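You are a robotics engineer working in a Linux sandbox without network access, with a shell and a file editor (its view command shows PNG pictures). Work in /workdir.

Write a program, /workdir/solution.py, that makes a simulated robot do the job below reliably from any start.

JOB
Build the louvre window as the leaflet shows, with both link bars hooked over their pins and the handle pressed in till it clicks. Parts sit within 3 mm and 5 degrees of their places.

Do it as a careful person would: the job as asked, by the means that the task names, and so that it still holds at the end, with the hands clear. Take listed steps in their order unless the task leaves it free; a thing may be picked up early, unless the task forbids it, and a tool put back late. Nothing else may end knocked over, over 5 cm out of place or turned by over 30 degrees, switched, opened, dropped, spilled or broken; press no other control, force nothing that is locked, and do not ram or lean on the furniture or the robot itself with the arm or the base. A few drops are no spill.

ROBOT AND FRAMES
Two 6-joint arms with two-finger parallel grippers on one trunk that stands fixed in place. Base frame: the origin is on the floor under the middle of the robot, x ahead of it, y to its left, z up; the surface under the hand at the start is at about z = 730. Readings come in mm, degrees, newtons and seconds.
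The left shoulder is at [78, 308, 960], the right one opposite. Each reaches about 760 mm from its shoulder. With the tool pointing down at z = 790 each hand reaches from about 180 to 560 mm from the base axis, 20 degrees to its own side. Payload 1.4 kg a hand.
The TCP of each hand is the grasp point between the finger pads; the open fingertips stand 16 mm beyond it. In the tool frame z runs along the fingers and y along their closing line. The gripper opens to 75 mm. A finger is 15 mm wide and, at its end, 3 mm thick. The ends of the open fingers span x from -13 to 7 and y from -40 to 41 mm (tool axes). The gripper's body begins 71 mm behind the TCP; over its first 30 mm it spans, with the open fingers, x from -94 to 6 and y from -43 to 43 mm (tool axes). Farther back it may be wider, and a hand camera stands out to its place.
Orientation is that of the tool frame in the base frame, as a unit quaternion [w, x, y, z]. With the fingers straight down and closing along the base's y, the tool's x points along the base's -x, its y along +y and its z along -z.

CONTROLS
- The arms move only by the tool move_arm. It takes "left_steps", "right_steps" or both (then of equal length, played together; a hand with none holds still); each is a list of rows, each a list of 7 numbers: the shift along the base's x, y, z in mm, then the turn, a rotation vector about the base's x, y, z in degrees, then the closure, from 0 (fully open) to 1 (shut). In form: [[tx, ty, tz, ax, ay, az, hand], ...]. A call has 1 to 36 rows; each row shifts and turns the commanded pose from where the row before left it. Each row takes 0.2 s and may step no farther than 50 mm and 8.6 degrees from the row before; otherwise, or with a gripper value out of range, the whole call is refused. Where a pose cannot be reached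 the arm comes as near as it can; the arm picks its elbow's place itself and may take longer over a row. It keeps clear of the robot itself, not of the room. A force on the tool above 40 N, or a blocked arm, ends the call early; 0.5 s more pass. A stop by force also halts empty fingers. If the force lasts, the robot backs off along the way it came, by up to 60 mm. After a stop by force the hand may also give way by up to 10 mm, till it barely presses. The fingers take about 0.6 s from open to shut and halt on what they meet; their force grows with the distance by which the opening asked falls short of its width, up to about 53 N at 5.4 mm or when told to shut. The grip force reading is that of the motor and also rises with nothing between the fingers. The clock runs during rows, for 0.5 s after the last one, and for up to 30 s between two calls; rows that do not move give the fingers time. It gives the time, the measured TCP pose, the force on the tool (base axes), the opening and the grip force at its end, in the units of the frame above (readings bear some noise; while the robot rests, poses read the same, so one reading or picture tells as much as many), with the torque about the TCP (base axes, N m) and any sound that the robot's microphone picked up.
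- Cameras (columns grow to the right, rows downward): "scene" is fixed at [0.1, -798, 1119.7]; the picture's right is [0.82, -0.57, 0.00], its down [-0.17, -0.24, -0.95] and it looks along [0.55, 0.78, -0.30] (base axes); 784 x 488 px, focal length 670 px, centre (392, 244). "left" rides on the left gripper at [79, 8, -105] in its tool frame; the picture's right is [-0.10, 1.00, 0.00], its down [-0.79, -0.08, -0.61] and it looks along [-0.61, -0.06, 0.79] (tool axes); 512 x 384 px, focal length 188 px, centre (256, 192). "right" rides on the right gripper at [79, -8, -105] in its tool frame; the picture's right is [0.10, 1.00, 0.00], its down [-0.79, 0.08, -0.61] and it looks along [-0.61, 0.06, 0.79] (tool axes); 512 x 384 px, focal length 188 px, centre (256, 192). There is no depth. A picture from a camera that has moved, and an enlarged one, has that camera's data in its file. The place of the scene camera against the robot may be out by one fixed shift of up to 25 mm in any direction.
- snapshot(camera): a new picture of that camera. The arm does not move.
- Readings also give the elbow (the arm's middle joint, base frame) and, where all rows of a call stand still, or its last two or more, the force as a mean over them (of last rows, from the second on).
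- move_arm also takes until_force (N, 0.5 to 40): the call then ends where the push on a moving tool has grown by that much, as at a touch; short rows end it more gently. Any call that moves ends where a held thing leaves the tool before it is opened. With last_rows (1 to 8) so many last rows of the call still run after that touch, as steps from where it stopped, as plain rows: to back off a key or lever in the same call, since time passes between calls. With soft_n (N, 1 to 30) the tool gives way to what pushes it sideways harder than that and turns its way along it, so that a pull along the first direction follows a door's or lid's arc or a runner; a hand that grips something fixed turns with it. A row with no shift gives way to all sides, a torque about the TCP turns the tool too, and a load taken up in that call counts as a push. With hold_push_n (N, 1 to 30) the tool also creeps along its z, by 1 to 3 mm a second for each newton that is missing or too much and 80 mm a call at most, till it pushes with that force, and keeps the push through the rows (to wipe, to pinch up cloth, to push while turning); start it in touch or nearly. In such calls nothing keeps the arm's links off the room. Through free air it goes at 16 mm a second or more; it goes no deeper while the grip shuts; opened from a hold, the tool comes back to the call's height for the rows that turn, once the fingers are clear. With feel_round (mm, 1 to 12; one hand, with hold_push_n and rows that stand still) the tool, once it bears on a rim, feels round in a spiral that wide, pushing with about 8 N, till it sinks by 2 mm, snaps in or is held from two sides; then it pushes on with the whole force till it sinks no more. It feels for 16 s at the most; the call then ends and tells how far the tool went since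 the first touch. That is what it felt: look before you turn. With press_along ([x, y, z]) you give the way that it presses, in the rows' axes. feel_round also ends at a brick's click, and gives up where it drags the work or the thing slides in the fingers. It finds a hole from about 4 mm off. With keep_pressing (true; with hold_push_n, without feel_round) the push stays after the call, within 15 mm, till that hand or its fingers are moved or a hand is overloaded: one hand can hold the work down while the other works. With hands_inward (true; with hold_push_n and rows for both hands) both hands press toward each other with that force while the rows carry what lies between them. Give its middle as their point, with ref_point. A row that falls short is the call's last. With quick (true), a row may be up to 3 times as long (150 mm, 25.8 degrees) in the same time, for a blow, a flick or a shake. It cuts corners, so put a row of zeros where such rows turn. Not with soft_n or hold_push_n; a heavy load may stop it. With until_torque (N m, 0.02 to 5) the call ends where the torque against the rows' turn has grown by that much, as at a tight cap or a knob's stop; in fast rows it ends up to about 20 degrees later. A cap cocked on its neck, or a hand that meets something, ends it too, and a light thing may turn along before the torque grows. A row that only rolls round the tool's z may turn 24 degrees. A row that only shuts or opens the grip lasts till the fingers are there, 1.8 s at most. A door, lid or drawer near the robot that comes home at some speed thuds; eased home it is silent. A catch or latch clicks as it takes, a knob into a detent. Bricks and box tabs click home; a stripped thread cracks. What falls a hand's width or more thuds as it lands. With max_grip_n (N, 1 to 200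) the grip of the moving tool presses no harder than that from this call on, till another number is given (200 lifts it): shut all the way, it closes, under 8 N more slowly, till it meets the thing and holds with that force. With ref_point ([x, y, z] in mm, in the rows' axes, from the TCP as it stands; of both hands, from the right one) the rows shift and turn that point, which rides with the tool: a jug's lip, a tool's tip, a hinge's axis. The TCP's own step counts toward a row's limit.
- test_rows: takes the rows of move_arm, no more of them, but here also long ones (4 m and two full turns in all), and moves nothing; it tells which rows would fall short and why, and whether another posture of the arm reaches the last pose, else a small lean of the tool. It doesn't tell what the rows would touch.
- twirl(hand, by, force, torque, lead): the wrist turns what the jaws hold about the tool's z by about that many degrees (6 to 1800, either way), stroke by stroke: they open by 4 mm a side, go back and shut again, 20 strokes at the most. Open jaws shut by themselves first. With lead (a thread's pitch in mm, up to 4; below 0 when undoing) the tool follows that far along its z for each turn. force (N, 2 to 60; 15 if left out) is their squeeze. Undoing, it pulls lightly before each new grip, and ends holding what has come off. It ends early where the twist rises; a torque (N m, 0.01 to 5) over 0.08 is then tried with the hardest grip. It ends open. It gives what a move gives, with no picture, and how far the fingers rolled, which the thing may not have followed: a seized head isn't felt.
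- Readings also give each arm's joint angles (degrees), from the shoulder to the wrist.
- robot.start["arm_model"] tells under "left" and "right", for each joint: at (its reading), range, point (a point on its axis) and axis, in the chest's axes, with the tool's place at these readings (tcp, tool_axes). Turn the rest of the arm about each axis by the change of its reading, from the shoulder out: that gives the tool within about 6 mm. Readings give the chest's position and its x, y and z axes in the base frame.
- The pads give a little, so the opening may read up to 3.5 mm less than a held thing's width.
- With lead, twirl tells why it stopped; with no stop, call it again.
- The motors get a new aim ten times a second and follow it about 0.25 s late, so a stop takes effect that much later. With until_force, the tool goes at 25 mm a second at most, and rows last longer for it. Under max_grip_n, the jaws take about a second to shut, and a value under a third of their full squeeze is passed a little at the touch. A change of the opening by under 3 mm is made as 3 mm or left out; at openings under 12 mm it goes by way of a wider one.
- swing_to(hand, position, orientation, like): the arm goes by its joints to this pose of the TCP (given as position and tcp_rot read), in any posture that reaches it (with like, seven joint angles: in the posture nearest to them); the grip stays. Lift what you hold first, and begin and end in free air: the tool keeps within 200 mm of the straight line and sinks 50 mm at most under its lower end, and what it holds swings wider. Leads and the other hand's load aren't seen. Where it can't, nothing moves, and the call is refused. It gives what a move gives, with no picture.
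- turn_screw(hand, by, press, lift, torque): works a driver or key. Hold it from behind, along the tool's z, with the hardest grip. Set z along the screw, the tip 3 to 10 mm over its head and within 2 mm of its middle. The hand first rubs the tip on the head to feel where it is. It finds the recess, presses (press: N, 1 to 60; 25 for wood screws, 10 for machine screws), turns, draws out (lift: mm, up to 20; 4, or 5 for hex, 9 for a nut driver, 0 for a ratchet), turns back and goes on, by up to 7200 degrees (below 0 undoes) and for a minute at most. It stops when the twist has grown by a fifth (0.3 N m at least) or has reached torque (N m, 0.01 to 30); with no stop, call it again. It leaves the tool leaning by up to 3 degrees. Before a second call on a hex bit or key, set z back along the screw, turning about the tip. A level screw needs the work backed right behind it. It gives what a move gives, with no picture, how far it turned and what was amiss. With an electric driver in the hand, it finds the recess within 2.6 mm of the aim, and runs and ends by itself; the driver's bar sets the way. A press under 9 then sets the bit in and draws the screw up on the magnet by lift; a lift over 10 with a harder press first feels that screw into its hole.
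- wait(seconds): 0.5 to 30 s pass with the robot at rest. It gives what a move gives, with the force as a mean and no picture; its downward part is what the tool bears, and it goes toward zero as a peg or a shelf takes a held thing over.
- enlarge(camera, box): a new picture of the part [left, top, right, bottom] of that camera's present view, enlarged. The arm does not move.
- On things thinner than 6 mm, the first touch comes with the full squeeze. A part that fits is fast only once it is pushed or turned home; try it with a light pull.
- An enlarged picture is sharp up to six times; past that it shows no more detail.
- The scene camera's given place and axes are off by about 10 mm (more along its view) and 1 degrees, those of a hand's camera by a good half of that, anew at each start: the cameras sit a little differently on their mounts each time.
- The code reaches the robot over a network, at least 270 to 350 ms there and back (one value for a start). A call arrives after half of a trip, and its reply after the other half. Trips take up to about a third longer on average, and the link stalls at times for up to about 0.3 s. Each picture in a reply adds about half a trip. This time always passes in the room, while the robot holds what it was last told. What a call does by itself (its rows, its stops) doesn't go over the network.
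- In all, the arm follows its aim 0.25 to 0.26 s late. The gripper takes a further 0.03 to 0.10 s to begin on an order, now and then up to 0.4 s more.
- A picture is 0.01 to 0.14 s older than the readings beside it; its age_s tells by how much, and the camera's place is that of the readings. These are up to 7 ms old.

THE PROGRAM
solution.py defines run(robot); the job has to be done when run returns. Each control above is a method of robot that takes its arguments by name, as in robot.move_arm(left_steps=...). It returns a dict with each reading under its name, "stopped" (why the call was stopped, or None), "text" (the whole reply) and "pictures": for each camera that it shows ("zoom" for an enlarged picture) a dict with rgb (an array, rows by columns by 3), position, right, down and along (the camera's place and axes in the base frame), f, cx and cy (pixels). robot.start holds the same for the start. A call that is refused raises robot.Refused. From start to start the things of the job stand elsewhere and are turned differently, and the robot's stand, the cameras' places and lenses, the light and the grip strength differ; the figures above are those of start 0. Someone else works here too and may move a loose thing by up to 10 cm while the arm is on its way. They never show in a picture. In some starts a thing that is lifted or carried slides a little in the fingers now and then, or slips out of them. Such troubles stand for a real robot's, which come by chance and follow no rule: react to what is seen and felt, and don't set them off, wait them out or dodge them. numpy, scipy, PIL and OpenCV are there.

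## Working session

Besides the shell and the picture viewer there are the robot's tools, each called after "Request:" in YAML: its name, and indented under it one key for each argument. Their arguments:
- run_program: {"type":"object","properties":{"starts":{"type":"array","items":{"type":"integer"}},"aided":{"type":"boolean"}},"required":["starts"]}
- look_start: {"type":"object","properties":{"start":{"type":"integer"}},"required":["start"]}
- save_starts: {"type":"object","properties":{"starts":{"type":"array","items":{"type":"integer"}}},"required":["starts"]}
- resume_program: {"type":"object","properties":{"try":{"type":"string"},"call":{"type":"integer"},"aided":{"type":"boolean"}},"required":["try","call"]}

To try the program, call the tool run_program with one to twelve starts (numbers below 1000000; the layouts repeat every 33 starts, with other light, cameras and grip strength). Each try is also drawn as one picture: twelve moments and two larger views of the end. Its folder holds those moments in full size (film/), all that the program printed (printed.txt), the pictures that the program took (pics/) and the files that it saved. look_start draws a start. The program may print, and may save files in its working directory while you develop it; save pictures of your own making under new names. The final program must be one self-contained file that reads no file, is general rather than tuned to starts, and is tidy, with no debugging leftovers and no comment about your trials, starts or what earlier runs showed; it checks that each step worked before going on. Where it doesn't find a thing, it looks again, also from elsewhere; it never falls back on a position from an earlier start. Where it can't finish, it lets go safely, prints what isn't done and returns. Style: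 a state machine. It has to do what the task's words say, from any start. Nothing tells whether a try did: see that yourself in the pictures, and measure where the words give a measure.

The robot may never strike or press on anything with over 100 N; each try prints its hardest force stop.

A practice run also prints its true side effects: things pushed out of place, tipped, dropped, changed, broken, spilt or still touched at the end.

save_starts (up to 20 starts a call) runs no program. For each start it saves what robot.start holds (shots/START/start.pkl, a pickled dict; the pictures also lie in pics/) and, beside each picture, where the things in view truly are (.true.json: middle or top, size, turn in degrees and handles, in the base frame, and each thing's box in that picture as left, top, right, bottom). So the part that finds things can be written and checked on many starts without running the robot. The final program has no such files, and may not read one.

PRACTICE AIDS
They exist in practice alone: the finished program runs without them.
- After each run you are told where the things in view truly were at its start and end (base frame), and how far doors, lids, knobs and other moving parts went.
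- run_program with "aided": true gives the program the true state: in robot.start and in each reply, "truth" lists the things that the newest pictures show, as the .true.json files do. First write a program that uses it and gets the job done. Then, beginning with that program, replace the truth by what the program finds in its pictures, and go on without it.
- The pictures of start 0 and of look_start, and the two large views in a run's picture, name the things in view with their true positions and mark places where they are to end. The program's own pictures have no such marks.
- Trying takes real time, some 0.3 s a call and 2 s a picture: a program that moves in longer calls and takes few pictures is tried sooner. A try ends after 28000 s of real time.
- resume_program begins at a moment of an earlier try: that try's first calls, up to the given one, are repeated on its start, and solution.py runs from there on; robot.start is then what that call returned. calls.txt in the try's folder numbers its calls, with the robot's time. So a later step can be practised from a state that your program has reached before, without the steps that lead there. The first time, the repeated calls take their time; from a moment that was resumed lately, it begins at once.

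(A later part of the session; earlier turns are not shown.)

```bash
cd /workdir && cat src/e_motion.py
```

```text
# ---------------------------------------------------------------- calibration

class Calibration:
    """Finds the arms' errors from all sightings of the fingers and of landmarks that lie flat on the table."""

    DOUBT = np.r_[1, 0.4, 0.6, 2.5, 2, 2.8, 0.4, 0.6, 9, 2.5, 2.5, 0.45, 0.45, 3.5, 3.5, 6, 0.35, 0.35, 0.35]
    USUAL = np.array([20.0, 25, 100, 50, 90, 0])
    SCATTER = np.array([0.7, 0.7, 0.7, 0.12, 0.12, 0.12])
    FLAT = np.eye(6)[[0, 1, 5]]

    def __init__(self, arms):
        self.arms, self.landmarks = arms, []
        self.sightings = {arm: [] for arm in arms}

    def add(self, outline, on_hand=False):
        """Notes where a camera stood, in the axes of the thing that it saw."""
        view, thing = outline.view, outline.thing
        if not on_hand and thing not in self.landmarks:
            self.landmarks.append(thing)
        A, b = outline.equations()
        lever = about_origin(view.eye) @ np.kron(np.eye(2), thing.T[:3, :3])
        H, g = lever.T @ A @ lever, -lever.T @ b
        soften = np.linalg.inv(np.eye(6) + H * (self.SCATTER * (0.4 if on_hand else 1)) ** 2)
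        H = soften @ H + np.diag([1e-3] * 3 + [1e-2] * 3)
        seen = nudge(inv(thing.T) @ view.T, np.linalg.solve(H, soften @ g))
        landmark = -1 if on_hand else self.landmarks.index(thing)
        self.sightings[view.arm].append((view.motors, seen, np.linalg.cholesky((H + H.T) / 2).T, landmark))

    def misses(self, x):
        """Weighted misses for each row of x: both arms' errors, then a nudge for each landmark.

        Besides the sightings it counts that the fingertips usually lie within some mm of where they are read.
        """
        marks = nudge(np.array([thing.T for thing in self.landmarks]), x[:, 38:].reshape(len(x), -1, 3) @ self.FLAT)
        out = []
        for k, arm in enumerate(self.arms):
            errors = x[:, None, 19 * k:19 * k + 19]
            usual = arm.fk(self.USUAL + arm.deflection(self.USUAL, errors), arm.base(errors))
            out.append(gap(usual, arm.fk(self.USUAL, arm.drawn_base)) * [0.3, 0.17, 0.3, 0, 0, 0])
            if self.sightings[arm]:
                motors, seen, weights, landmark = map(np.array, zip(*self.sightings[arm]))
                cameras = np.where(landmark[:, None, None] < 0, arm.mount(errors),
                                   inv(marks)[:, landmark] @ arm.camera(motors, errors))
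                out.append(np.einsum("nij,xnj->xni", weights, gap(cameras, seen)))
        return np.concatenate(out, 1)

    def solve(self):
        prior = np.diag(1 / np.r_[self.DOUBT, self.DOUBT, [200, 200, 50] * len(self.landmarks)] ** 2)
        for _ in range(3):
            x = np.concatenate([arm.errors for arm in self.arms] + [np.zeros(3 * len(self.landmarks))])
            misses = self.misses(x + 0.001 * np.eye(len(x) + 1, len(x), -1))
            trust = (1 + np.sum(misses[0] ** 2, 1, keepdims=True) / 25) ** -0.5
            J, r = ((misses[1:] - misses[0]) * trust).reshape(len(x), -1).T / 0.001, (misses[0] * trust).ravel()
            x -= np.linalg.solve(J.T @ J + prior, J.T @ r + prior @ x)
            for k, arm in enumerate(self.arms):
                arm.errors = x[19 * k:19 * k + 19]
            for thing, step in zip(self.landmarks, x[38:].reshape(-1, 3)):
                thing.T = nudge(thing.T, step @ self.FLAT)
        self.cov, self.chi = np.linalg.inv(J.T @ J + prior), np.sum(misses[0] ** 2, 1)  #DEV


# ---------------------------------------------------------------- moving and looking

ROW_MM, ROW_DEGREES = 38.0, 7.0
CEILING = 1300.0
LEAST_STEP = np.array([0.08, 0.1, 0.1, 0.15, 0.2, 0.2])
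REST = np.array([-20.0, 5, 108, 67, 90, 0])
JOINT_COST = np.array([1.3, 1.3, 1.1, 1.0, 1.0, 0.9])
TRUNK = block((-150, 30), (-60, 60), (0, 600))
SLAB = block((-1, 1), (-1, 1), (0.92, 1)) * PLATFORM_CORNER - TABLE * UP
PLATFORM = Shape([SLAB, TRUNK], 400, boxes=[np.vstack([SLAB, [0, 0, 0]]), TRUNK])


def between(balls, others):
    """The least distance from each set of balls to the other balls."""
    flat = balls.reshape(-1, 4)
    low, high = (others[:, :3] - others[:, 3:]).min(0), (others[:, :3] + others[:, 3:]).max(0)
    near = np.maximum(low - flat[:, :3], flat[:, :3] - high).max(1) < flat[:, 3] + 60
    room = np.full(len(flat), 60.0)
    if near.any():
        room[near] = (cdist(flat[near, :3], others[:, :3]) - others[:, 3]).min(1) - flat[near, 3]
    return room.reshape(balls.shape[:-1]).min(-1)


def fill(path, step):
    """The joint path with points put in, so that no joint moves by more than step between two."""
    legs = [np.linspace(a, b, int(np.abs(b - a).max() / step) + 2)[1:] for a, b in zip(path[:-1], path[1:])]
    return np.vstack([path[0], *legs])


class Body:
    """The robot as a whole: takes pictures, and moves the arms clear of the things that it knows of."""

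    def __init__(self, robot):
        self.robot = robot
        self.left, self.right = self.arms = [Arm(side, robot.start) for side in ("left", "right")]
        self.things = []
        self.random = np.random.default_rng(0)
        self.clicks = 0

    def other(self, arm):
        return self.right if arm is self.left else self.left

    # -- room

    def balls(self, arm, q=None, opening=None, load=True):
        """The arm as balls, with the part that it holds."""
        q = arm.q if q is None else q
        balls = arm.balls(q, arm.opening if opening is None else opening)
        if load and arm.held:
            balls = np.concatenate([balls, carry(arm.fk(q) @ arm.grip, arm.held.shape.balls)], -2)
        return balls

    def apart(self, balls, skip=(), most=30.0):
        """The least distance from each set of balls to the things on the table, up to a bound."""
        return np.min([thing.clearance(balls, most) for thing in self.things if thing not in skip], 0)

    def clearance(self, balls, skip=(), most=30.0):
        """The same, with the table and the cloths that hang above it."""
        room = np.minimum(balls[..., 2] - balls[..., 3] - TABLE, CEILING - balls[..., 2] - balls[..., 3]).min(-1)
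        return np.minimum(room, self.apart(balls, skip, most))

    def room(self, arm, q, others, opening=None):
        """Clearance of the arm at these joint angles; the other arm counts as 12 mm thicker than it is."""
        balls = self.balls(arm, q, opening)
        return np.min([self.clearance(balls), between(balls, others) - 12, arm.own_room(q, balls)], 0)

    def route(self, arm, goal, others, opening=None, margin=14.0):
        """A short, free joint path to the goal, or None: a road map whose edges are checked when needed."""
        ends = np.array([arm.q, goal])
        ends_room = self.room(arm, ends, others, opening)
        if ends_room[1] < -2:
            dbg.log("goal blocked", arm.side, ends_room, self.clearance(self.balls(arm, goal, opening)))  #DEV
            return None

        def is_free(a, b):
            q = fill([a, b], 2.0)
            tools = arm.fk(np.vstack([q, ends]))[:, :3, 3]
            needed = np.minimum((ends_room - 2 + 0.25 * cdist(tools[:-2], tools[-2:])).min(1), margin)
            return all((self.room(arm, q[k::3], others, opening) >= needed[k::3]).all() for k in range(min(3, len(q))))

        if is_free(*ends):
            arm.trail.extend(ends)
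            return ends
        tools = arm.fk(ends)
        lifts = [shift(0, 0, h) @ tools for h in (40, 90, 150)] + [tools @ shift(0, 0, -h) for h in (50, 110)]
        nodes, more = ends, np.vstack([REST, arm.ik(np.vstack(lifts)), *arm.trail])
        cost, checked = np.zeros((0, 0)), set()
        for spread in (12, 20, 28):
            mix = np.clip(self.random.uniform(-0.4, 1.4, (500, 1)) + self.random.normal(0, 0.15, (500, 6)), 0, 1)
            more = np.vstack([more, ends[0] + mix * (ends[1] - ends[0]) + self.random.normal(0, spread, (500, 6))])
            more = more[arm.room(more) > 2][:280]
            nodes, more = np.vstack([nodes, more[self.room(arm, more, others, opening) > margin][:80]]), np.zeros((0, 6))
            known, cost = cost, cdist(nodes * JOINT_COST, nodes * JOINT_COST) ** 1.15 + 20
            cost[:len(known), :len(known)] = known
            for _ in range(120):
                lengths, before = dijkstra(cost, indices=0, return_predecessors=True)
                if np.isinf(lengths[1]):
                    break
                chain = [1]
                while chain[0]:
                    chain.insert(0, before[chain[0]])
                for edge in zip(chain[:-1], chain[1:]):
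                    if edge not in checked and not is_free(*nodes[list(edge)]):
                        cost[edge] = cost[edge[::-1]] = np.inf
                        break
                    checked.add(edge)
                else:
                    arm.trail.extend(nodes[chain])
                    return nodes[chain]
        dbg.log("no route", arm.side, ends_room, len(nodes), ends)  #DEV
        return None

    # -- moving

    @staticmethod
    def pace(arm, path, speed):
        """The joint path cut into rows of at most speed mm, eased in and out."""
        q = fill(path, 1.0)
        tools = arm.fk(q)
        steps = gap(tools[1:], tools[:-1])
        spin = np.maximum(norm(steps[:, 3:]), np.abs(np.diff(q, axis=0)).max(1))
        way = np.r_[0, np.cumsum(np.maximum(norm(steps[:, :3]) / speed, spin / min(ROW_DEGREES, speed / 2)) + 1e-9)]
        count = int(np.ceil(way[-1] + 0.9))
        strides = np.r_[0.55, np.ones(count - 2), 0.55] if count > 2 else np.ones(count)
        marks = np.cumsum(strides) / strides.sum() * way[-1]
        return np.stack([np.interp(marks, way, column) for column in q.T], -1)

    def call(self, method, **arguments):
        reply = getattr(self.robot, method)(**arguments)
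        if "left_position" in reply:
            for arm in self.arms:
                arm.read(reply)
        dbg.called(method, reply)  #DEV
        self.clicks += bool(re.search("snap|click", str(reply.get("heard"))))
        return reply

    def send(self, aims, rest=0):
        """Plays the arms' motor aims, a row for each, led by what the held part weighs; tells whether all rows were run."""
        rows, passed = {}, {}
        for arm, series in aims.items():
            leads, rows[arm], passed[arm] = arm.bearing(series), [], [arm.aim]
            tools = arm.fk(np.vstack([arm.aim + arm.lead, series + leads]), arm.drawn_base)
            for step, aim in zip(gap(tools[1:], tools[:-1]), series):
                parts = int(max(norm(step[:3]) / 49.5, norm(step[3:]) / 8.5)) + 1
                rows[arm] += [[*map(float, step / parts), arm.closure]] * parts
                passed[arm] += list(np.linspace(passed[arm][-1], aim, parts + 1)[1:])
            arm.aim, arm.lead = series[-1], leads[-1]
        count = max(map(len, rows.values())) + rest
        for arm in rows:
            rows[arm] += [[0.0] * 6 + [arm.closure]] * (count - len(rows[arm]))
        for k in range(0, count, 36):
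            reply = self.call("move_arm", **{arm.side + "_steps": rows[arm][k:k + 36] for arm in rows})
            short = re.search(r"out of reach.*?row (\d+)", reply["text"])
            if reply["stopped"] or short:
                dbg.log("CUT", reply["stopped"], [l for l in reply["text"].splitlines() if "out of reach" in l])  #DEV
                for arm in rows:
                    last = [arm.motors] if reply["stopped"] else passed[arm][:k + int(short[1]) + 1][-2:]
                    arm.aim = np.clip(arm.motors, np.min(last, 0), np.max(last, 0))
                    arm.lead = arm.bearing(arm.aim) * (not reply["stopped"])
                return False
        return True

    def follow(self, plans, rest=0, trust=0.35):
        """Moves the arms through rows of true joint angles; each aim leads its joint by that joint's friction.

        In free air, a joint that slid to its end tells where its aim really is; trust is the share taken over.
        """
        aims, ends = {}, {}
        for arm, rows in plans.items():
            motors, aim, slid, aims[arm] = arm.motors, arm.aim, np.zeros(6), []
            for q in rows:
                step = q - arm.deflection(q) - motors
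                onward = step * slid > 0
                moves = onward | (np.abs(step) > LEAST_STEP)
                slid = np.where(moves, slid * onward + step, slid)
                motors = motors + step * moves
                aim = np.where(moves, motors + arm.friction(q) * np.sign(step), aim)
                aims[arm].append(aim)
            ends[arm] = motors, np.abs(slid) > 0.25
        done = self.send({arm: np.array(series) for arm, series in aims.items()}, rest)
        dbg.moved(self, plans, done)  #DEV
        if any(arm.held and arm.opening < SHUT for arm in self.arms):
            raise Setback("the part has slipped out")
        if not done:
            raise Stopped("an arm was stopped on its way")
        for arm, (motors, telling) in ends.items():
            arm.aim = arm.aim + trust * np.clip(arm.motors - motors, -1.5, 1.5) * telling

    def ways(self, goals):
        """Rows that take the arms to their goals, in an order in which they can go one after the other; or None."""
        for order in itertools.permutations(goals):
            plans, at = {}, {}
            for arm in order:
                other, opening = self.other(arm), arm.opening if arm.held else FULL_OPENING * (1 - arm.closure)
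                path = self.route(arm, goals[arm], self.balls(other, at.get(other)), opening)
                if path is None:
                    break
                plans[arm], at[arm] = self.pace(arm, path, ROW_MM), goals[arm]
            else:
                return plans
        return None

    def travel(self, goals):
        """Takes one or both arms to joint goals through free air; where they bar each other, by way of their rests."""
        for _ in range(5):
            out = [{arm: REST} for arm in self.arms if np.abs(arm.q - REST).max() > 4]
            plans = next(filter(None, map(self.ways, [goals, *out])), None)
            if plans is None:
                break
            for some in [plans] if self.keep_apart(plans) else [{arm: plans[arm]} for arm in plans]:
                self.follow(some)
                for arm, rows in some.items():
                    self.take_stock(arm, rows[-1])
            if all(np.abs(arm.q - q).max() < 4 for arm, q in goals.items()):
                return
        raise Setback("there is no free way for the arms")

    def take_stock(self, arm, q):
        """An arm that ends far from its goal in free air has met something, or else its aim was not where it was thought."""
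        miss = arm.q - q
        excess = miss - np.clip(miss, -1.5, 1.5)
        if excess.any() and norm(arm.force) > 13:
            self.ease_off(arm)
            raise Stopped(f"the {arm.side} arm has met something")
        arm.aim = arm.aim + excess

    def ease_off(self, arm, rows=3):
        self.send({arm: np.linspace(arm.aim, arm.motors, rows + 1)[1:]})

    def keep_apart(self, plans):
        if len(plans) < 2:
            return True
        count = max(map(len, plans.values()))
        one, two = (self.balls(arm, rows[np.minimum(np.arange(count), len(rows) - 1)]) for arm, rows in plans.items())
        return min(between(a, b) for a, b in zip(one, two)) > 30

    def line(self, arm, *poses):
        """Joint angles along straight lines through tool poses."""
        lines = []
        for start, goal in zip(poses, poses[1:]):
            step = gap(goal, start)
            count = int(max(norm(step[:3]) / 6, norm(step[3:]) / 3)) + 2
            lines.append(arm.ik(nudge(start, np.linspace(0, 1, count)[:, None] * step), margin=-1.5))
        if np.isnan(np.vstack(lines)).any():
            raise Setback(f"the {arm.side} hand can't go straight to where it should")
        return np.vstack(lines)

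    def glide(self, arm, *goals, speed=15.0, trust=0.35):
        """Moves the tool along straight lines through the poses."""
        self.follow({arm: self.pace(arm, self.line(arm, arm.tool, *goals), speed)}, trust=trust)

    def settle(self, arm, goal, way, within, points=np.zeros((1, 3))):
        """Comes to a pose in free air along a way, with all joints sliding to the last.

        It tries again while points that ride with the tool miss their places.
        """
        q, before = self.line(arm, goal, shift(*(-8 * way)) @ goal)[[0, -1]]
        run_up = np.copysign(np.maximum(np.abs(before - q), 0.5), before - q + 0.05)
        far = False
        for _ in range(4):
            rows = self.pace(arm, self.line(arm, arm.tool, arm.fk(q + run_up)), 15)
            self.follow({arm: np.vstack([rows, q + np.outer([0.65, 0.35, 0.12, 0], run_up)])}, trust=0.65)
            miss = put(arm.tool, points) - put(goal, points)
            if norm(miss - 0.65 * np.outer(miss @ way, way)).max() < within:
                return
            if far and norm(miss).max() > 6:
                raise Setback(f"something is in the {arm.side} hand's way")
            far = norm(miss).max() > 6

    def bear_down(self, arm, goal, force, point):
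        """Moves to a pose while pushing down with a force at a point, and eases off again."""
        q = self.pace(arm, self.line(arm, arm.tool, goal), 10)
        leads = arm.yielding(q, -force * UP, put(arm.fk(q) @ inv(arm.tool), point))
        rising = np.linspace(arm.q, q[0] + leads[0], 3 + int(force / 5))[1:]
        with contextlib.suppress(Stopped):
            self.follow({arm: np.vstack([rising, q + leads])}, rest=1, trust=0)
        self.ease_off(arm, 2 + int(force / 10))

    def set_fingers(self, arm, opening):
        arm.closure = float(np.clip(1 - opening / FULL_OPENING, 0, 1))
        self.send({each: each.aim[None] for each in self.arms if each is arm or each.held})

    # -- looking

    def look(self, arm, points=None, margin=12.0):
        """A picture from a hand's camera: its whole view, or the part that holds the points, with a margin (mm)."""
        if points is None:
            picture = self.call("snapshot", camera=arm.side)["pictures"][arm.side]
        else:
            whole = arm.lens
            size, local = np.array(whole["rgb"].shape[1::-1]), put(inv(arm.camera(arm.motors)), points)
            depth = np.maximum(local[:, 2:], 30)
            pixels, rim = local[:, :2] / depth * whole["f"] + [whole["cx"], whole["cy"]], margin * whole["f"] / depth
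            low, high = np.clip([(pixels - rim).min(0), (pixels + rim).max(0)], 0, size)
            span = size * np.clip(((high - low) / size).max(), 1 / 6, 1)
            corner = np.clip((low + high - span) / 2, 0, size - span)
            box = [int(edge) for edge in np.r_[corner, corner + span].round()]
            picture = self.call("enlarge", camera=arm.side, box=box)["pictures"]["zoom"]
        view = View(picture, arm, np.vstack([self.balls(each, load=False) for each in self.arms]))
        dbg.seen(view)  #DEV
        return view

    def vantage(self, arm, points, distances, cost, others, skip=()):
        """Joint angles from which the arm's camera has a free sight of the points, or None.

        cost(directions, q) rates the directions from the points to the camera; a degree of travel counts 1.
        The others are the other arm's balls in each of its postures; in the first it must not block the sight.
        Places with a straight way to the arm's rest go first.
        """
        count, target = 16000, points.mean(0)
        rise = np.arcsin(self.random.uniform(0.45, 1, count))
        azimuth, roll = self.random.uniform(-np.pi, np.pi, (2, count))
        directions = np.c_[np.cos(rise) * np.cos(azimuth), np.cos(rise) * np.sin(azimuth), np.sin(rise)]
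        eyes = target + directions * self.random.uniform(*distances, (count, 1))
        rays = np.c_[self.random.uniform(-0.55, 0.55, count), self.random.uniform(-0.55, -0.25, count), np.ones(count)]
        cameras = heading(-directions, np.c_[np.cos(roll), np.sin(roll), 0 * roll], eyes) @ inv(heading(rays, [1, 0, 0]))
        q = arm.ik(cameras @ inv(arm.mount()), margin=5)
        directions, eyes, cameras, q = (each[np.isfinite(q[:, 0])] for each in (directions, eyes, cameras, q))
        local = put(inv(cameras), points)
        u, v = np.abs(local[..., 0] / local[..., 2]), local[..., 1] / local[..., 2]
        share = np.clip((PLATFORM_CORNER[2] - points[:, 2]) / (eyes[:, 2:] - points[:, 2]), 0, 1)
        behind_platform = (PLATFORM_CORNER[0] - points[:, 0] - share * (eyes[:, :1] - points[:, 0])) / 200
        lost = np.max([u - 1.25, -0.95 - v, v + 0.1 - 0.3 * np.maximum(u - 0.35, 0), behind_platform], 0)
        costs = norm((q - arm.q) * JOINT_COST) + cost(directions, q) + 1500 * np.clip(lost, 0, 0.3).mean(1)
        options = []
        for batch in np.array_split(np.argsort(costs)[:800], 20):
            for k in batch[self.room(arm, q[batch], np.vstack(others)) > 20] if len(batch) and len(options) < 50 else ():
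                sight = beads(target + 45 * directions[k], eyes[k], 4, 8)
                if self.clearance(sight, skip) > 0 and between(sight, others[0]) > 15:
                    options.append(q[k])
                    if self.room(arm, fill([REST, q[k]], 5), others[0]).min() > 12:
                        return q[k]
        return options[0] if options else None
```

```bash
cd /workdir && cat src/f_scene.py
```

```text
# ---------------------------------------------------------------- finding things

WORKPLACE = np.array([400.0, 50.0, TABLE + 30])
UNKNOWN = Shape([block((150, 900), (-900, 900), (0, 125)), block((500, 900), (-900, 900), (0, 190)),
                 block((570, 900), (-900, 900), (0, 270))], 900)
LOW_THINGS = Shape([block((150, 900), (-900, 900), (0, 110))], 900)
OUTSKIRTS = Shape([block((150, 900), (-900, -600), (0, 110)), block((150, 900), (580, 900), (0, 110)),
                   block((660, 900), (360, 900), (0, 270)), block((840, 900), (-900, 900), (0, 400))], 900)
FLAT_DOUBT = np.array([15, 15, 0.01, 0.01, 0.01, 8])
IN_RACK = np.array([3, 3.5, 2, 0.6, 0.6, 0.9])
SURE, GLIMPSED = 0.62, 0.35


def levelled(T):
    """The nearest pose that stands flat on the table."""
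    return heading(UP, T[:3, 0], [*T[:2, 3], TABLE])


class Scene(Body):
    """Finds the frame and the parts, and keeps track of them."""

    def __init__(self, robot):
        super().__init__(robot)
        self.forget()

    def forget(self):
        """Starts with nothing known of the table, and keeps the arms above all that may be on it."""
        self.frame, self.unknown = None, Thing(UNKNOWN, shift(0, 0, TABLE))
        self.things = [Thing(PLATFORM, shift(0, 0, TABLE)), self.unknown, Thing(OUTSKIRTS, shift(0, 0, TABLE))]
        self.calibration, self.wide_views = Calibration(self.arms), []

    def loose(self, shape):
        return [thing for thing in self.things if thing.shape is shape and thing.seat is None]

    def seated(self):
        return [thing for thing in self.things if thing.seat is not None]

    def move_frame(self, T):
        self.frame.T = T
        for part in self.seated():
            part.T = T @ part.seat

    def solids(self):
        """The things that pictures show as modelled, held ones included."""
        things = self.things + [arm.held for arm in self.arms if arm.held]
        return [thing for thing in things if thing.shape not in (UNKNOWN, LOW_THINGS, OUTSKIRTS, *RACKS.values())]

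    def visit(self, wishes):
        """Takes arms to where they see points: {arm: (points, distances, cost of the directions and joint angles)}."""
        goals = {arm: REST for arm in self.arms if arm not in wishes}
        for arm, wish in wishes.items():
            other = self.other(arm)
            q = np.array([0.0, 0, 90, 80, 90, 0]) if other in wishes and other not in goals else goals.get(other)
            goals[arm] = self.vantage(arm, *wish, [self.balls(other, q)], skip=[self.unknown])
            if goals[arm] is None:
                raise Setback(f"the {arm.side} hand finds no place to look from")
        self.travel(goals)

    def tour(self, points, distances, count):
        """Takes arms, one stop after the other, to see their points from directions far apart: {arm: points}."""
        earlier = {arm: [] for arm in points}

        def cost(arm):
            whim = self.random.normal(0, 40, 3)
            return lambda directions, q: 200 * (1 - directions[:, 2]) + directions @ whim - 320 * np.minimum(
                cdist(directions, [-UP, *earlier[arm]]).min(1), 0.75)

        for _ in range(count):
            self.visit({arm: (points[arm], distances, cost(arm)) for arm in points})
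            for arm in points:
                earlier[arm].append(unit(arm.camera(arm.motors)[:3, 3] - points[arm].mean(0)))
            yield

    # -- the frame

    def match_frame(self, view, seeds):
        """The frame as one picture shows it, allowing for a camera that is some degrees off; sets the view's pose."""
        light = view.unblocked(np.log(cv2.GaussianBlur(view.image[..., 2], (0, 0), 1.2) + 12))

        def score(poses):
            bright, dark = np.split(view.probe(light, poses, FRAME_MARKS), 2, axis=1)
            contrast = np.clip(np.nan_to_num(bright - dark), -0.2, 0.35 * FRAME_WEIGHTS ** 0.7) @ FRAME_WEIGHTS ** 0.7
            tilt = np.degrees(norm(poses[:, :2, 2]))
            sunk = put(inv(poses), view.eye)[:, 2] - (view.eye[2] - TABLE)
            return contrast - (tilt / 5) ** 2 - (sunk / 20) ** 2

        poses, scores = seeds, score(seeds)
        for count, reach in ((150, 14), (30, 7)):
            poses = distinct(poses, scores, count, reach)
            poses, scores = hunt(score, [view], FRAME, poses, reach, [40, 40, 30, 8, 8, 8], self.random, keep=20)
        trials = []
        for T in distinct(poses, scores, 3, 15):
            rate = Outline(view, Thing(FRAME, T)).rater(1.3)
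            poses, scores = hunt(lambda poses: 10 * score(poses) + rate(poses), [view], FRAME, np.array([T] * 12),
                                 6, [20, 20, 20, 4, 4, 4], self.random, width=20, keep=4)
            trials.append((scores[0], poses[0]))
        T = max(trials, key=lambda trial: trial[0])[1]
        level = levelled(T)
        view.T = level @ inv(T) @ view.T
        adjust([view], [Thing(FRAME, level)], [Belief(view, [15, 15, 15, 3, 3, 3])], (2, 2, 2, 1.5))
        dbg.log("match", [int(t[0]) for t in trials])  #DEV
        return level

    def find_frame(self, view):
        """Looks for the frame anywhere in front of the robot; the brass bush tells which way round it lies.

        Returns its pose, either way round, or None.
        """
        view.T = view.arm.camera(view.motors)
        x, y, yaw = grid(np.arange(-180, 181, 12), np.arange(-240, 241, 12), np.arange(0, 180, 5))
        frame = Thing(FRAME, self.match_frame(view, shift(WORKPLACE[0] + x, WORKPLACE[1] + y, TABLE) @ turn("z", yaw)))
        share, length = support(adjust([view], [frame], [], (2,)))
        spots = [put(frame.T @ turn("z", yaw), rod("z", BUSH, [(FRAME_TOP + 5, 5)], 8)) for yaw in (0, 180)]
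        colours = [sample(view.image, view.pixels(spot)).mean(0) + 5 for spot in spots]
        brass = [np.log(green / blue) for _, green, blue in colours]
        dbg.log("frame", share, length, brass, frame.T[:3, 3])  #DEV
        if share < 0.62 or length < 950:
            return None
        if abs(brass[0] - brass[1]) > 0.3 and view.shows(spots[np.argmax(brass)]).all():
            self.frame = Thing(FRAME, frame.T @ turn("z", 180 * np.argmax(brass)))
            self.frame.merit = 1.0
            self.things.append(self.frame)
        return frame.T

    def orient(self, view, landmarks, rough=False):
        """Sets a view's pose by things whose places are known, and returns their outlines.

        A rough search, for the frame, allows for a camera that is some centimetres off.
        """
        view.T = view.arm.camera(view.motors)
        if rough:
            slips = self.random.normal(size=(6000, 6)) * [15, 15, 12, 4, 4, 4]
            view.T = self.frame.T @ inv(self.match_frame(view, nudge(self.frame.T, slips, view.eye))) @ view.T
        return register(view, landmarks, (2 if rough else 4) * CAMERA_DOUBT, self.random, self.solids())

    def sight(self, view, landmark, rough=False):
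        """Calibrates with a view of a landmark; tells whether the landmark was seen well enough for that."""
        outlines = self.orient(view, [landmark], rough)
        share, length = support(outlines)
        dbg.log("sight", view.arm.side, view.n, "%.2f %d" % (share, length), gap(view.T, view.arm.camera(view.motors)))  #DEV
        if share < 0.6 or length < 4.5 * landmark.shape.radius:
            return False
        self.calibration.add(outlines[0])
        self.calibration.solve()
        return True

    def sight_fingers(self, arm):
        """Finds how the camera sits on the hand from a picture of the open fingers."""
        tips = Thing(fingertips(arm.opening), np.eye(4))
        view = self.look(arm, put(arm.tool, np.vstack(tips.shape.solids)))
        view.T, view.blocked[:] = arm.mount(), 9999
        rate = Outline(view, tips).rater(1.5)
        poses, _ = hunt(rate, [view], tips.shape, np.array([tips.T] * 10), 2.5, [3, 3, 4, 0.4, 0.4, 0.4], self.random)
        view.T = inv(poses[0]) @ view.T
        outlines = adjust([view], [tips], [Belief(view, [2, 2, 2, 0.3, 0.3, 0.3])], (1, 1, 0.7, 0.7))
        dbg.log("fingers", arm.side, support(outlines), gap(view.T, arm.mount()))  #DEV
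        if support(outlines)[0] > 0.7:
            self.calibration.add(outlines[0], on_hand=True)
            self.calibration.solve()

    def locate_frame(self):
        """Finds the frame, and calibrates both arms by seeing it in many postures."""
        def wish(arm, points, distances, x, y):
            earlier = np.array([arm.q] + [sighting[0] for sighting in self.calibration.sightings[arm]])
            return points, distances, lambda directions, q: (220 * norm(directions - unit([x, -y * arm.sign, 0.85]))
                                                             - 2 * np.minimum(cdist(q, earlier).min(1), 85) * bool(self.frame))

        points = WORKPLACE + block((-170, 170), (-200, 200), [0])
        for lean in [(-0.1, 0.45), (0.1, 0.7), (-0.4, 0.45), (0, 0.2)] * 3:
            distances = (300, 400) if self.frame else (380, 460)
            self.visit({arm: wish(arm, points, distances, *lean) for arm in (self.right, self.left)})
            views = [self.look(arm) for arm in (self.right, self.left)]
            self.wide_views += views
            for view in views:
                T = self.frame.T if self.frame else self.find_frame(view)
                if T is not None:
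                    points = put(T, block((-140, 140), (-140, 140), [FRAME_TOP]))
            if self.frame:
                for view in views:
                    self.sight(view, self.frame, rough=True) or self.sight(view, self.frame, rough=True)
                if min(map(len, self.calibration.sightings.values())) >= 4:
                    return
        raise Setback("the frame can't be seen well enough")

    # -- the parts

    def refresh(self, views):
        for view in views:
            view.T = view.arm.camera(view.motors)
        return views

    def find_standing(self, views, shape, xs, ys, yaws, limit, least, widths, height=0.0, doubt=FLAT_DOUBT):
        """Things that stand upright, at about a known height, anywhere in a part of the table."""
        x, y, yaw = grid(xs, ys, yaws)
        seeds = shift(x, y, TABLE + height) @ turn("z", yaw)
        merit = tint(views, shape.colour, seeds, shape.spots)
        seeds = seeds[np.argsort(-merit)[:8000]]
        for thing in self.solids():
            seeds = seeds[thing.distance(put(seeds, shape.spots[::3])).min(1, initial=9) > 0]

        def prior(poses):
            return -((poses[:, 2, 3] - TABLE - height) / 25) ** 2 - 3 * (1 - poses[:, 2, 2])

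        found = search(views, shape, seeds, doubt, widths, limit, least, self.random, prior)
        dbg.log("standing", shape.colour, [(gap(t.T, shift(0, 0, 0)), round(float(t.score), 2)) for t in found])  #DEV
        return found

    def find_racked(self, views, shape, low, high, limit):
        """Slats or bars that stand on edge in their rack, in a part of the table."""
        found = self.find_standing(views, shape, np.arange(low[0], high[0], 12), np.arange(low[1], high[1], 4),
                                   np.arange(-21, 22, 3), limit, 0.1, (4, 3, 1.5), 6.0, [15, 15, 2, 0.01, 0.01, 5])
        for part in found:
            refit(views, part, IN_RACK * [4, 0.4, 0.5, 0.3, 0.3, 0.5], self.random, part.T[:3, :3])
        return found

    def confirm(self, views, parts, doubt):
        """Fits the parts' edges to the views; returns those that the views bear out, each with its merit."""
        beliefs = [Belief(view, CAMERA_DOUBT) for view in views] + [Belief(part, doubt) for part in parts]
        outlines = adjust(views, parts, beliefs, (2, 2, 1.5, 1.5), self.solids())
        for part in parts:
            share, length = support(outlines, part)
            part.merit = share * min(1, length / (6 * part.shape.radius))
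            dbg.log("stray", part.centre, "%.2f %.2f %d" % (part.score, share, length), part.T[2, :3])  #DEV
        dbg.fit("strays", outlines, None, None)  #DEV
        return [part for part in parts if part.merit > 0.4]

    def find_strays(self, views, shape, low, high, limit):
        """Parts that lie any way up in a part of the table; they replace those that were known there."""
        old = [part for part in self.loose(shape) if (low < part.centre[:2]).all() and (part.centre[:2] < high).all()]
        self.things = [thing for thing in self.things if thing not in old]
        found = self.confirm(views, self.find_racked(views, shape, low, high, limit), IN_RACK) if shape in RACKS else []
        if len(found) < max(len(old), 1):
            known = [thing for thing in self.solids() if thing.shape.colour in (shape.colour, "pale") or thing.shape is PLATFORM]
            rest = [view.without(known + found) for view in views]
            if shape.colour == "dark":
                seeds, widths = tumbled(rest, shape, low, high, self.solids(), self.random), (3, 1.5)
            else:
                seeds, widths = strewn(shape, low, high, self.random), (5, 2.5, 1.2)
            strays = search(rest, shape, seeds, [10, 10, 8, 20, 20, 20], widths, limit + 1 - len(found), 0.45, self.random,
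                            lambda poses: resting(shape, poses), by_colour=shape is not BAR)
            found += self.confirm(views, strays, [3, 3, 3, 8, 8, 8])
        for part, earlier in itertools.product(found, old):
            if norm(earlier.centre - part.centre) < 25:
                part.merit, part.failures = max(part.merit, min(earlier.merit + 0.12, SURE)), earlier.failures
        self.things += sorted(found, key=lambda part: -part.merit)[:limit]

    def find_tray(self, views):
        """The tray, that way round which the pictures bear out best; the sights of it calibrate the arm."""
        trials = []
        for yaws in (np.arange(-90, 90, 10), np.arange(90, 270, 10)):
            for tray in self.find_standing(self.refresh(views), TRAY, np.arange(260, 640, 14), np.arange(-450, 0, 14),
                                           yaws, 1, 0.15, (5, 2)):
                beliefs = [Belief(view, 2 * CAMERA_DOUBT) for view in self.refresh(views)] + [Belief(tray, FLAT_DOUBT)]
                for _ in range(2):
                    for view in views:
                        self.orient(view, [tray])
                    outlines = adjust(views, [tray], beliefs, (5, 5, 3, 3, 2, 1.5), self.solids())
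                trials.append((support(outlines)[0], tray))
        dbg.log("tray", [round(float(t[0]), 2) for t in trials])  #DEV
        share, tray = max(trials, key=lambda trial: trial[0], default=(0, None))
        if share > 0.5:
            self.things.append(tray)
            for view in views:
                self.sight(view, tray)
            self.find_handle(self.refresh(views), tray)

    def find_handle(self, views, tray):
        """The handle, where it stands in the tray's boss."""
        stand = tray.T @ shift(*BOSS, 6)
        seeds = nudge(stand, self.random.normal(size=(300, 6)) * [1, 1, 1, 4, 4, 0])
        for handle in search(views, HANDLE, seeds, [2, 2, 1, 4, 4, 0.1], (2.5, 1.2), 1, 0.3, self.random,
                             lambda poses: -np.sum((gap(poses, stand) / [10, 10, 10, 30, 30, 99]) ** 2, -1)):
            dbg.log("handle", gap(handle.T, stand), handle.score)  #DEV
            handle.merit = 1.0
            self.things.append(handle)

    def survey(self):
        """Looks over the table on both sides of the frame and notes all that is on it."""
        near, far = block((170, 480), (-540, -40), [TABLE + 15]), block((440, 780), (-520, -60), [TABLE + 15])
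        rack = block((260, 620), (110, 470), [TABLE + 70])
        views = {arm: [] for arm in self.arms}
        for _ in self.tour({self.right: near, self.left: rack}, (340, 420), 3):
            for arm, points in ((self.right, near), (self.left, rack)):
                self.wide_views.append(self.look(arm))
                self.sight(self.wide_views[-1], self.frame)
                views[arm].append(self.look(arm, points))
            views[self.right].append(self.look(self.right, far))
        self.things += self.find_standing(self.refresh(self.wide_views), LEAFLET, np.arange(460, 860, 25),
                                          np.arange(-900, 400, 25), np.arange(-16, 17, 8), 2, 0.33, (14, 6),
                                          doubt=FLAT_DOUBT * [2, 2, 1, 1, 1, 1])
        self.unknown.shape = LOW_THINGS
        for _ in self.tour({self.right: far}, (290, 380), 2):
            views[self.right].append(self.look(self.right, far))
        self.things.remove(self.unknown)
        self.find_tray(views[self.right])
        for arm, shape, y, count in ((self.left, SLAT, 0, 3), (self.right, BAR, -580, 2)):
            for part in self.find_racked(self.refresh(views[arm]), shape, (260, y), (640, y + 580), count):
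                part.merit = 1.0
                self.things += [part, Thing(RACKS[shape], levelled(part.T))]
        self.find_strays(views[self.right], CLIP, np.array([180, -580]), np.array([800, 20]), 6)

    def inspect(self, shape, centre, reach, limit):
        """Looks from three sides for parts of a shape around a point on the table."""
        arm = self.left if centre[1] > 60 else self.right
        points = block((-reach, reach), (-reach, reach), [0]) + [*centre[:2], TABLE + 15]
        views = [self.look(arm, points) for _ in self.tour({arm: points}, (130 + reach, 210 + reach), 3)]
        self.find_strays(views, shape, centre[:2] - reach, centre[:2] + reach, limit)

    def relocate_frame(self):
        """Finds the frame again after it has been moved, with all that is seated in it."""
        points = put(self.frame.T, block((-200, 200), (-200, 200), [FRAME_TOP]))
        x, y, yaw = grid(np.arange(-120, 121, 8), np.arange(-120, 121, 8), np.arange(-40, 41, 4))
        for arm in self.arms:
            for _ in self.tour({arm: points}, (380, 460), 2):
                view = self.look(arm)
                level = self.match_frame(view, self.frame.T @ shift(x, y, 0) @ turn("z", yaw))
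                T = arm.camera(arm.motors) @ inv(view.T) @ level
                if support(adjust([view], [Thing(FRAME, level)], [], (2,)))[0] > 0.5:
                    self.move_frame(levelled(T))
                    self.frame.merit = 1.0
                    return
        raise Setback("the frame can't be found again")
```

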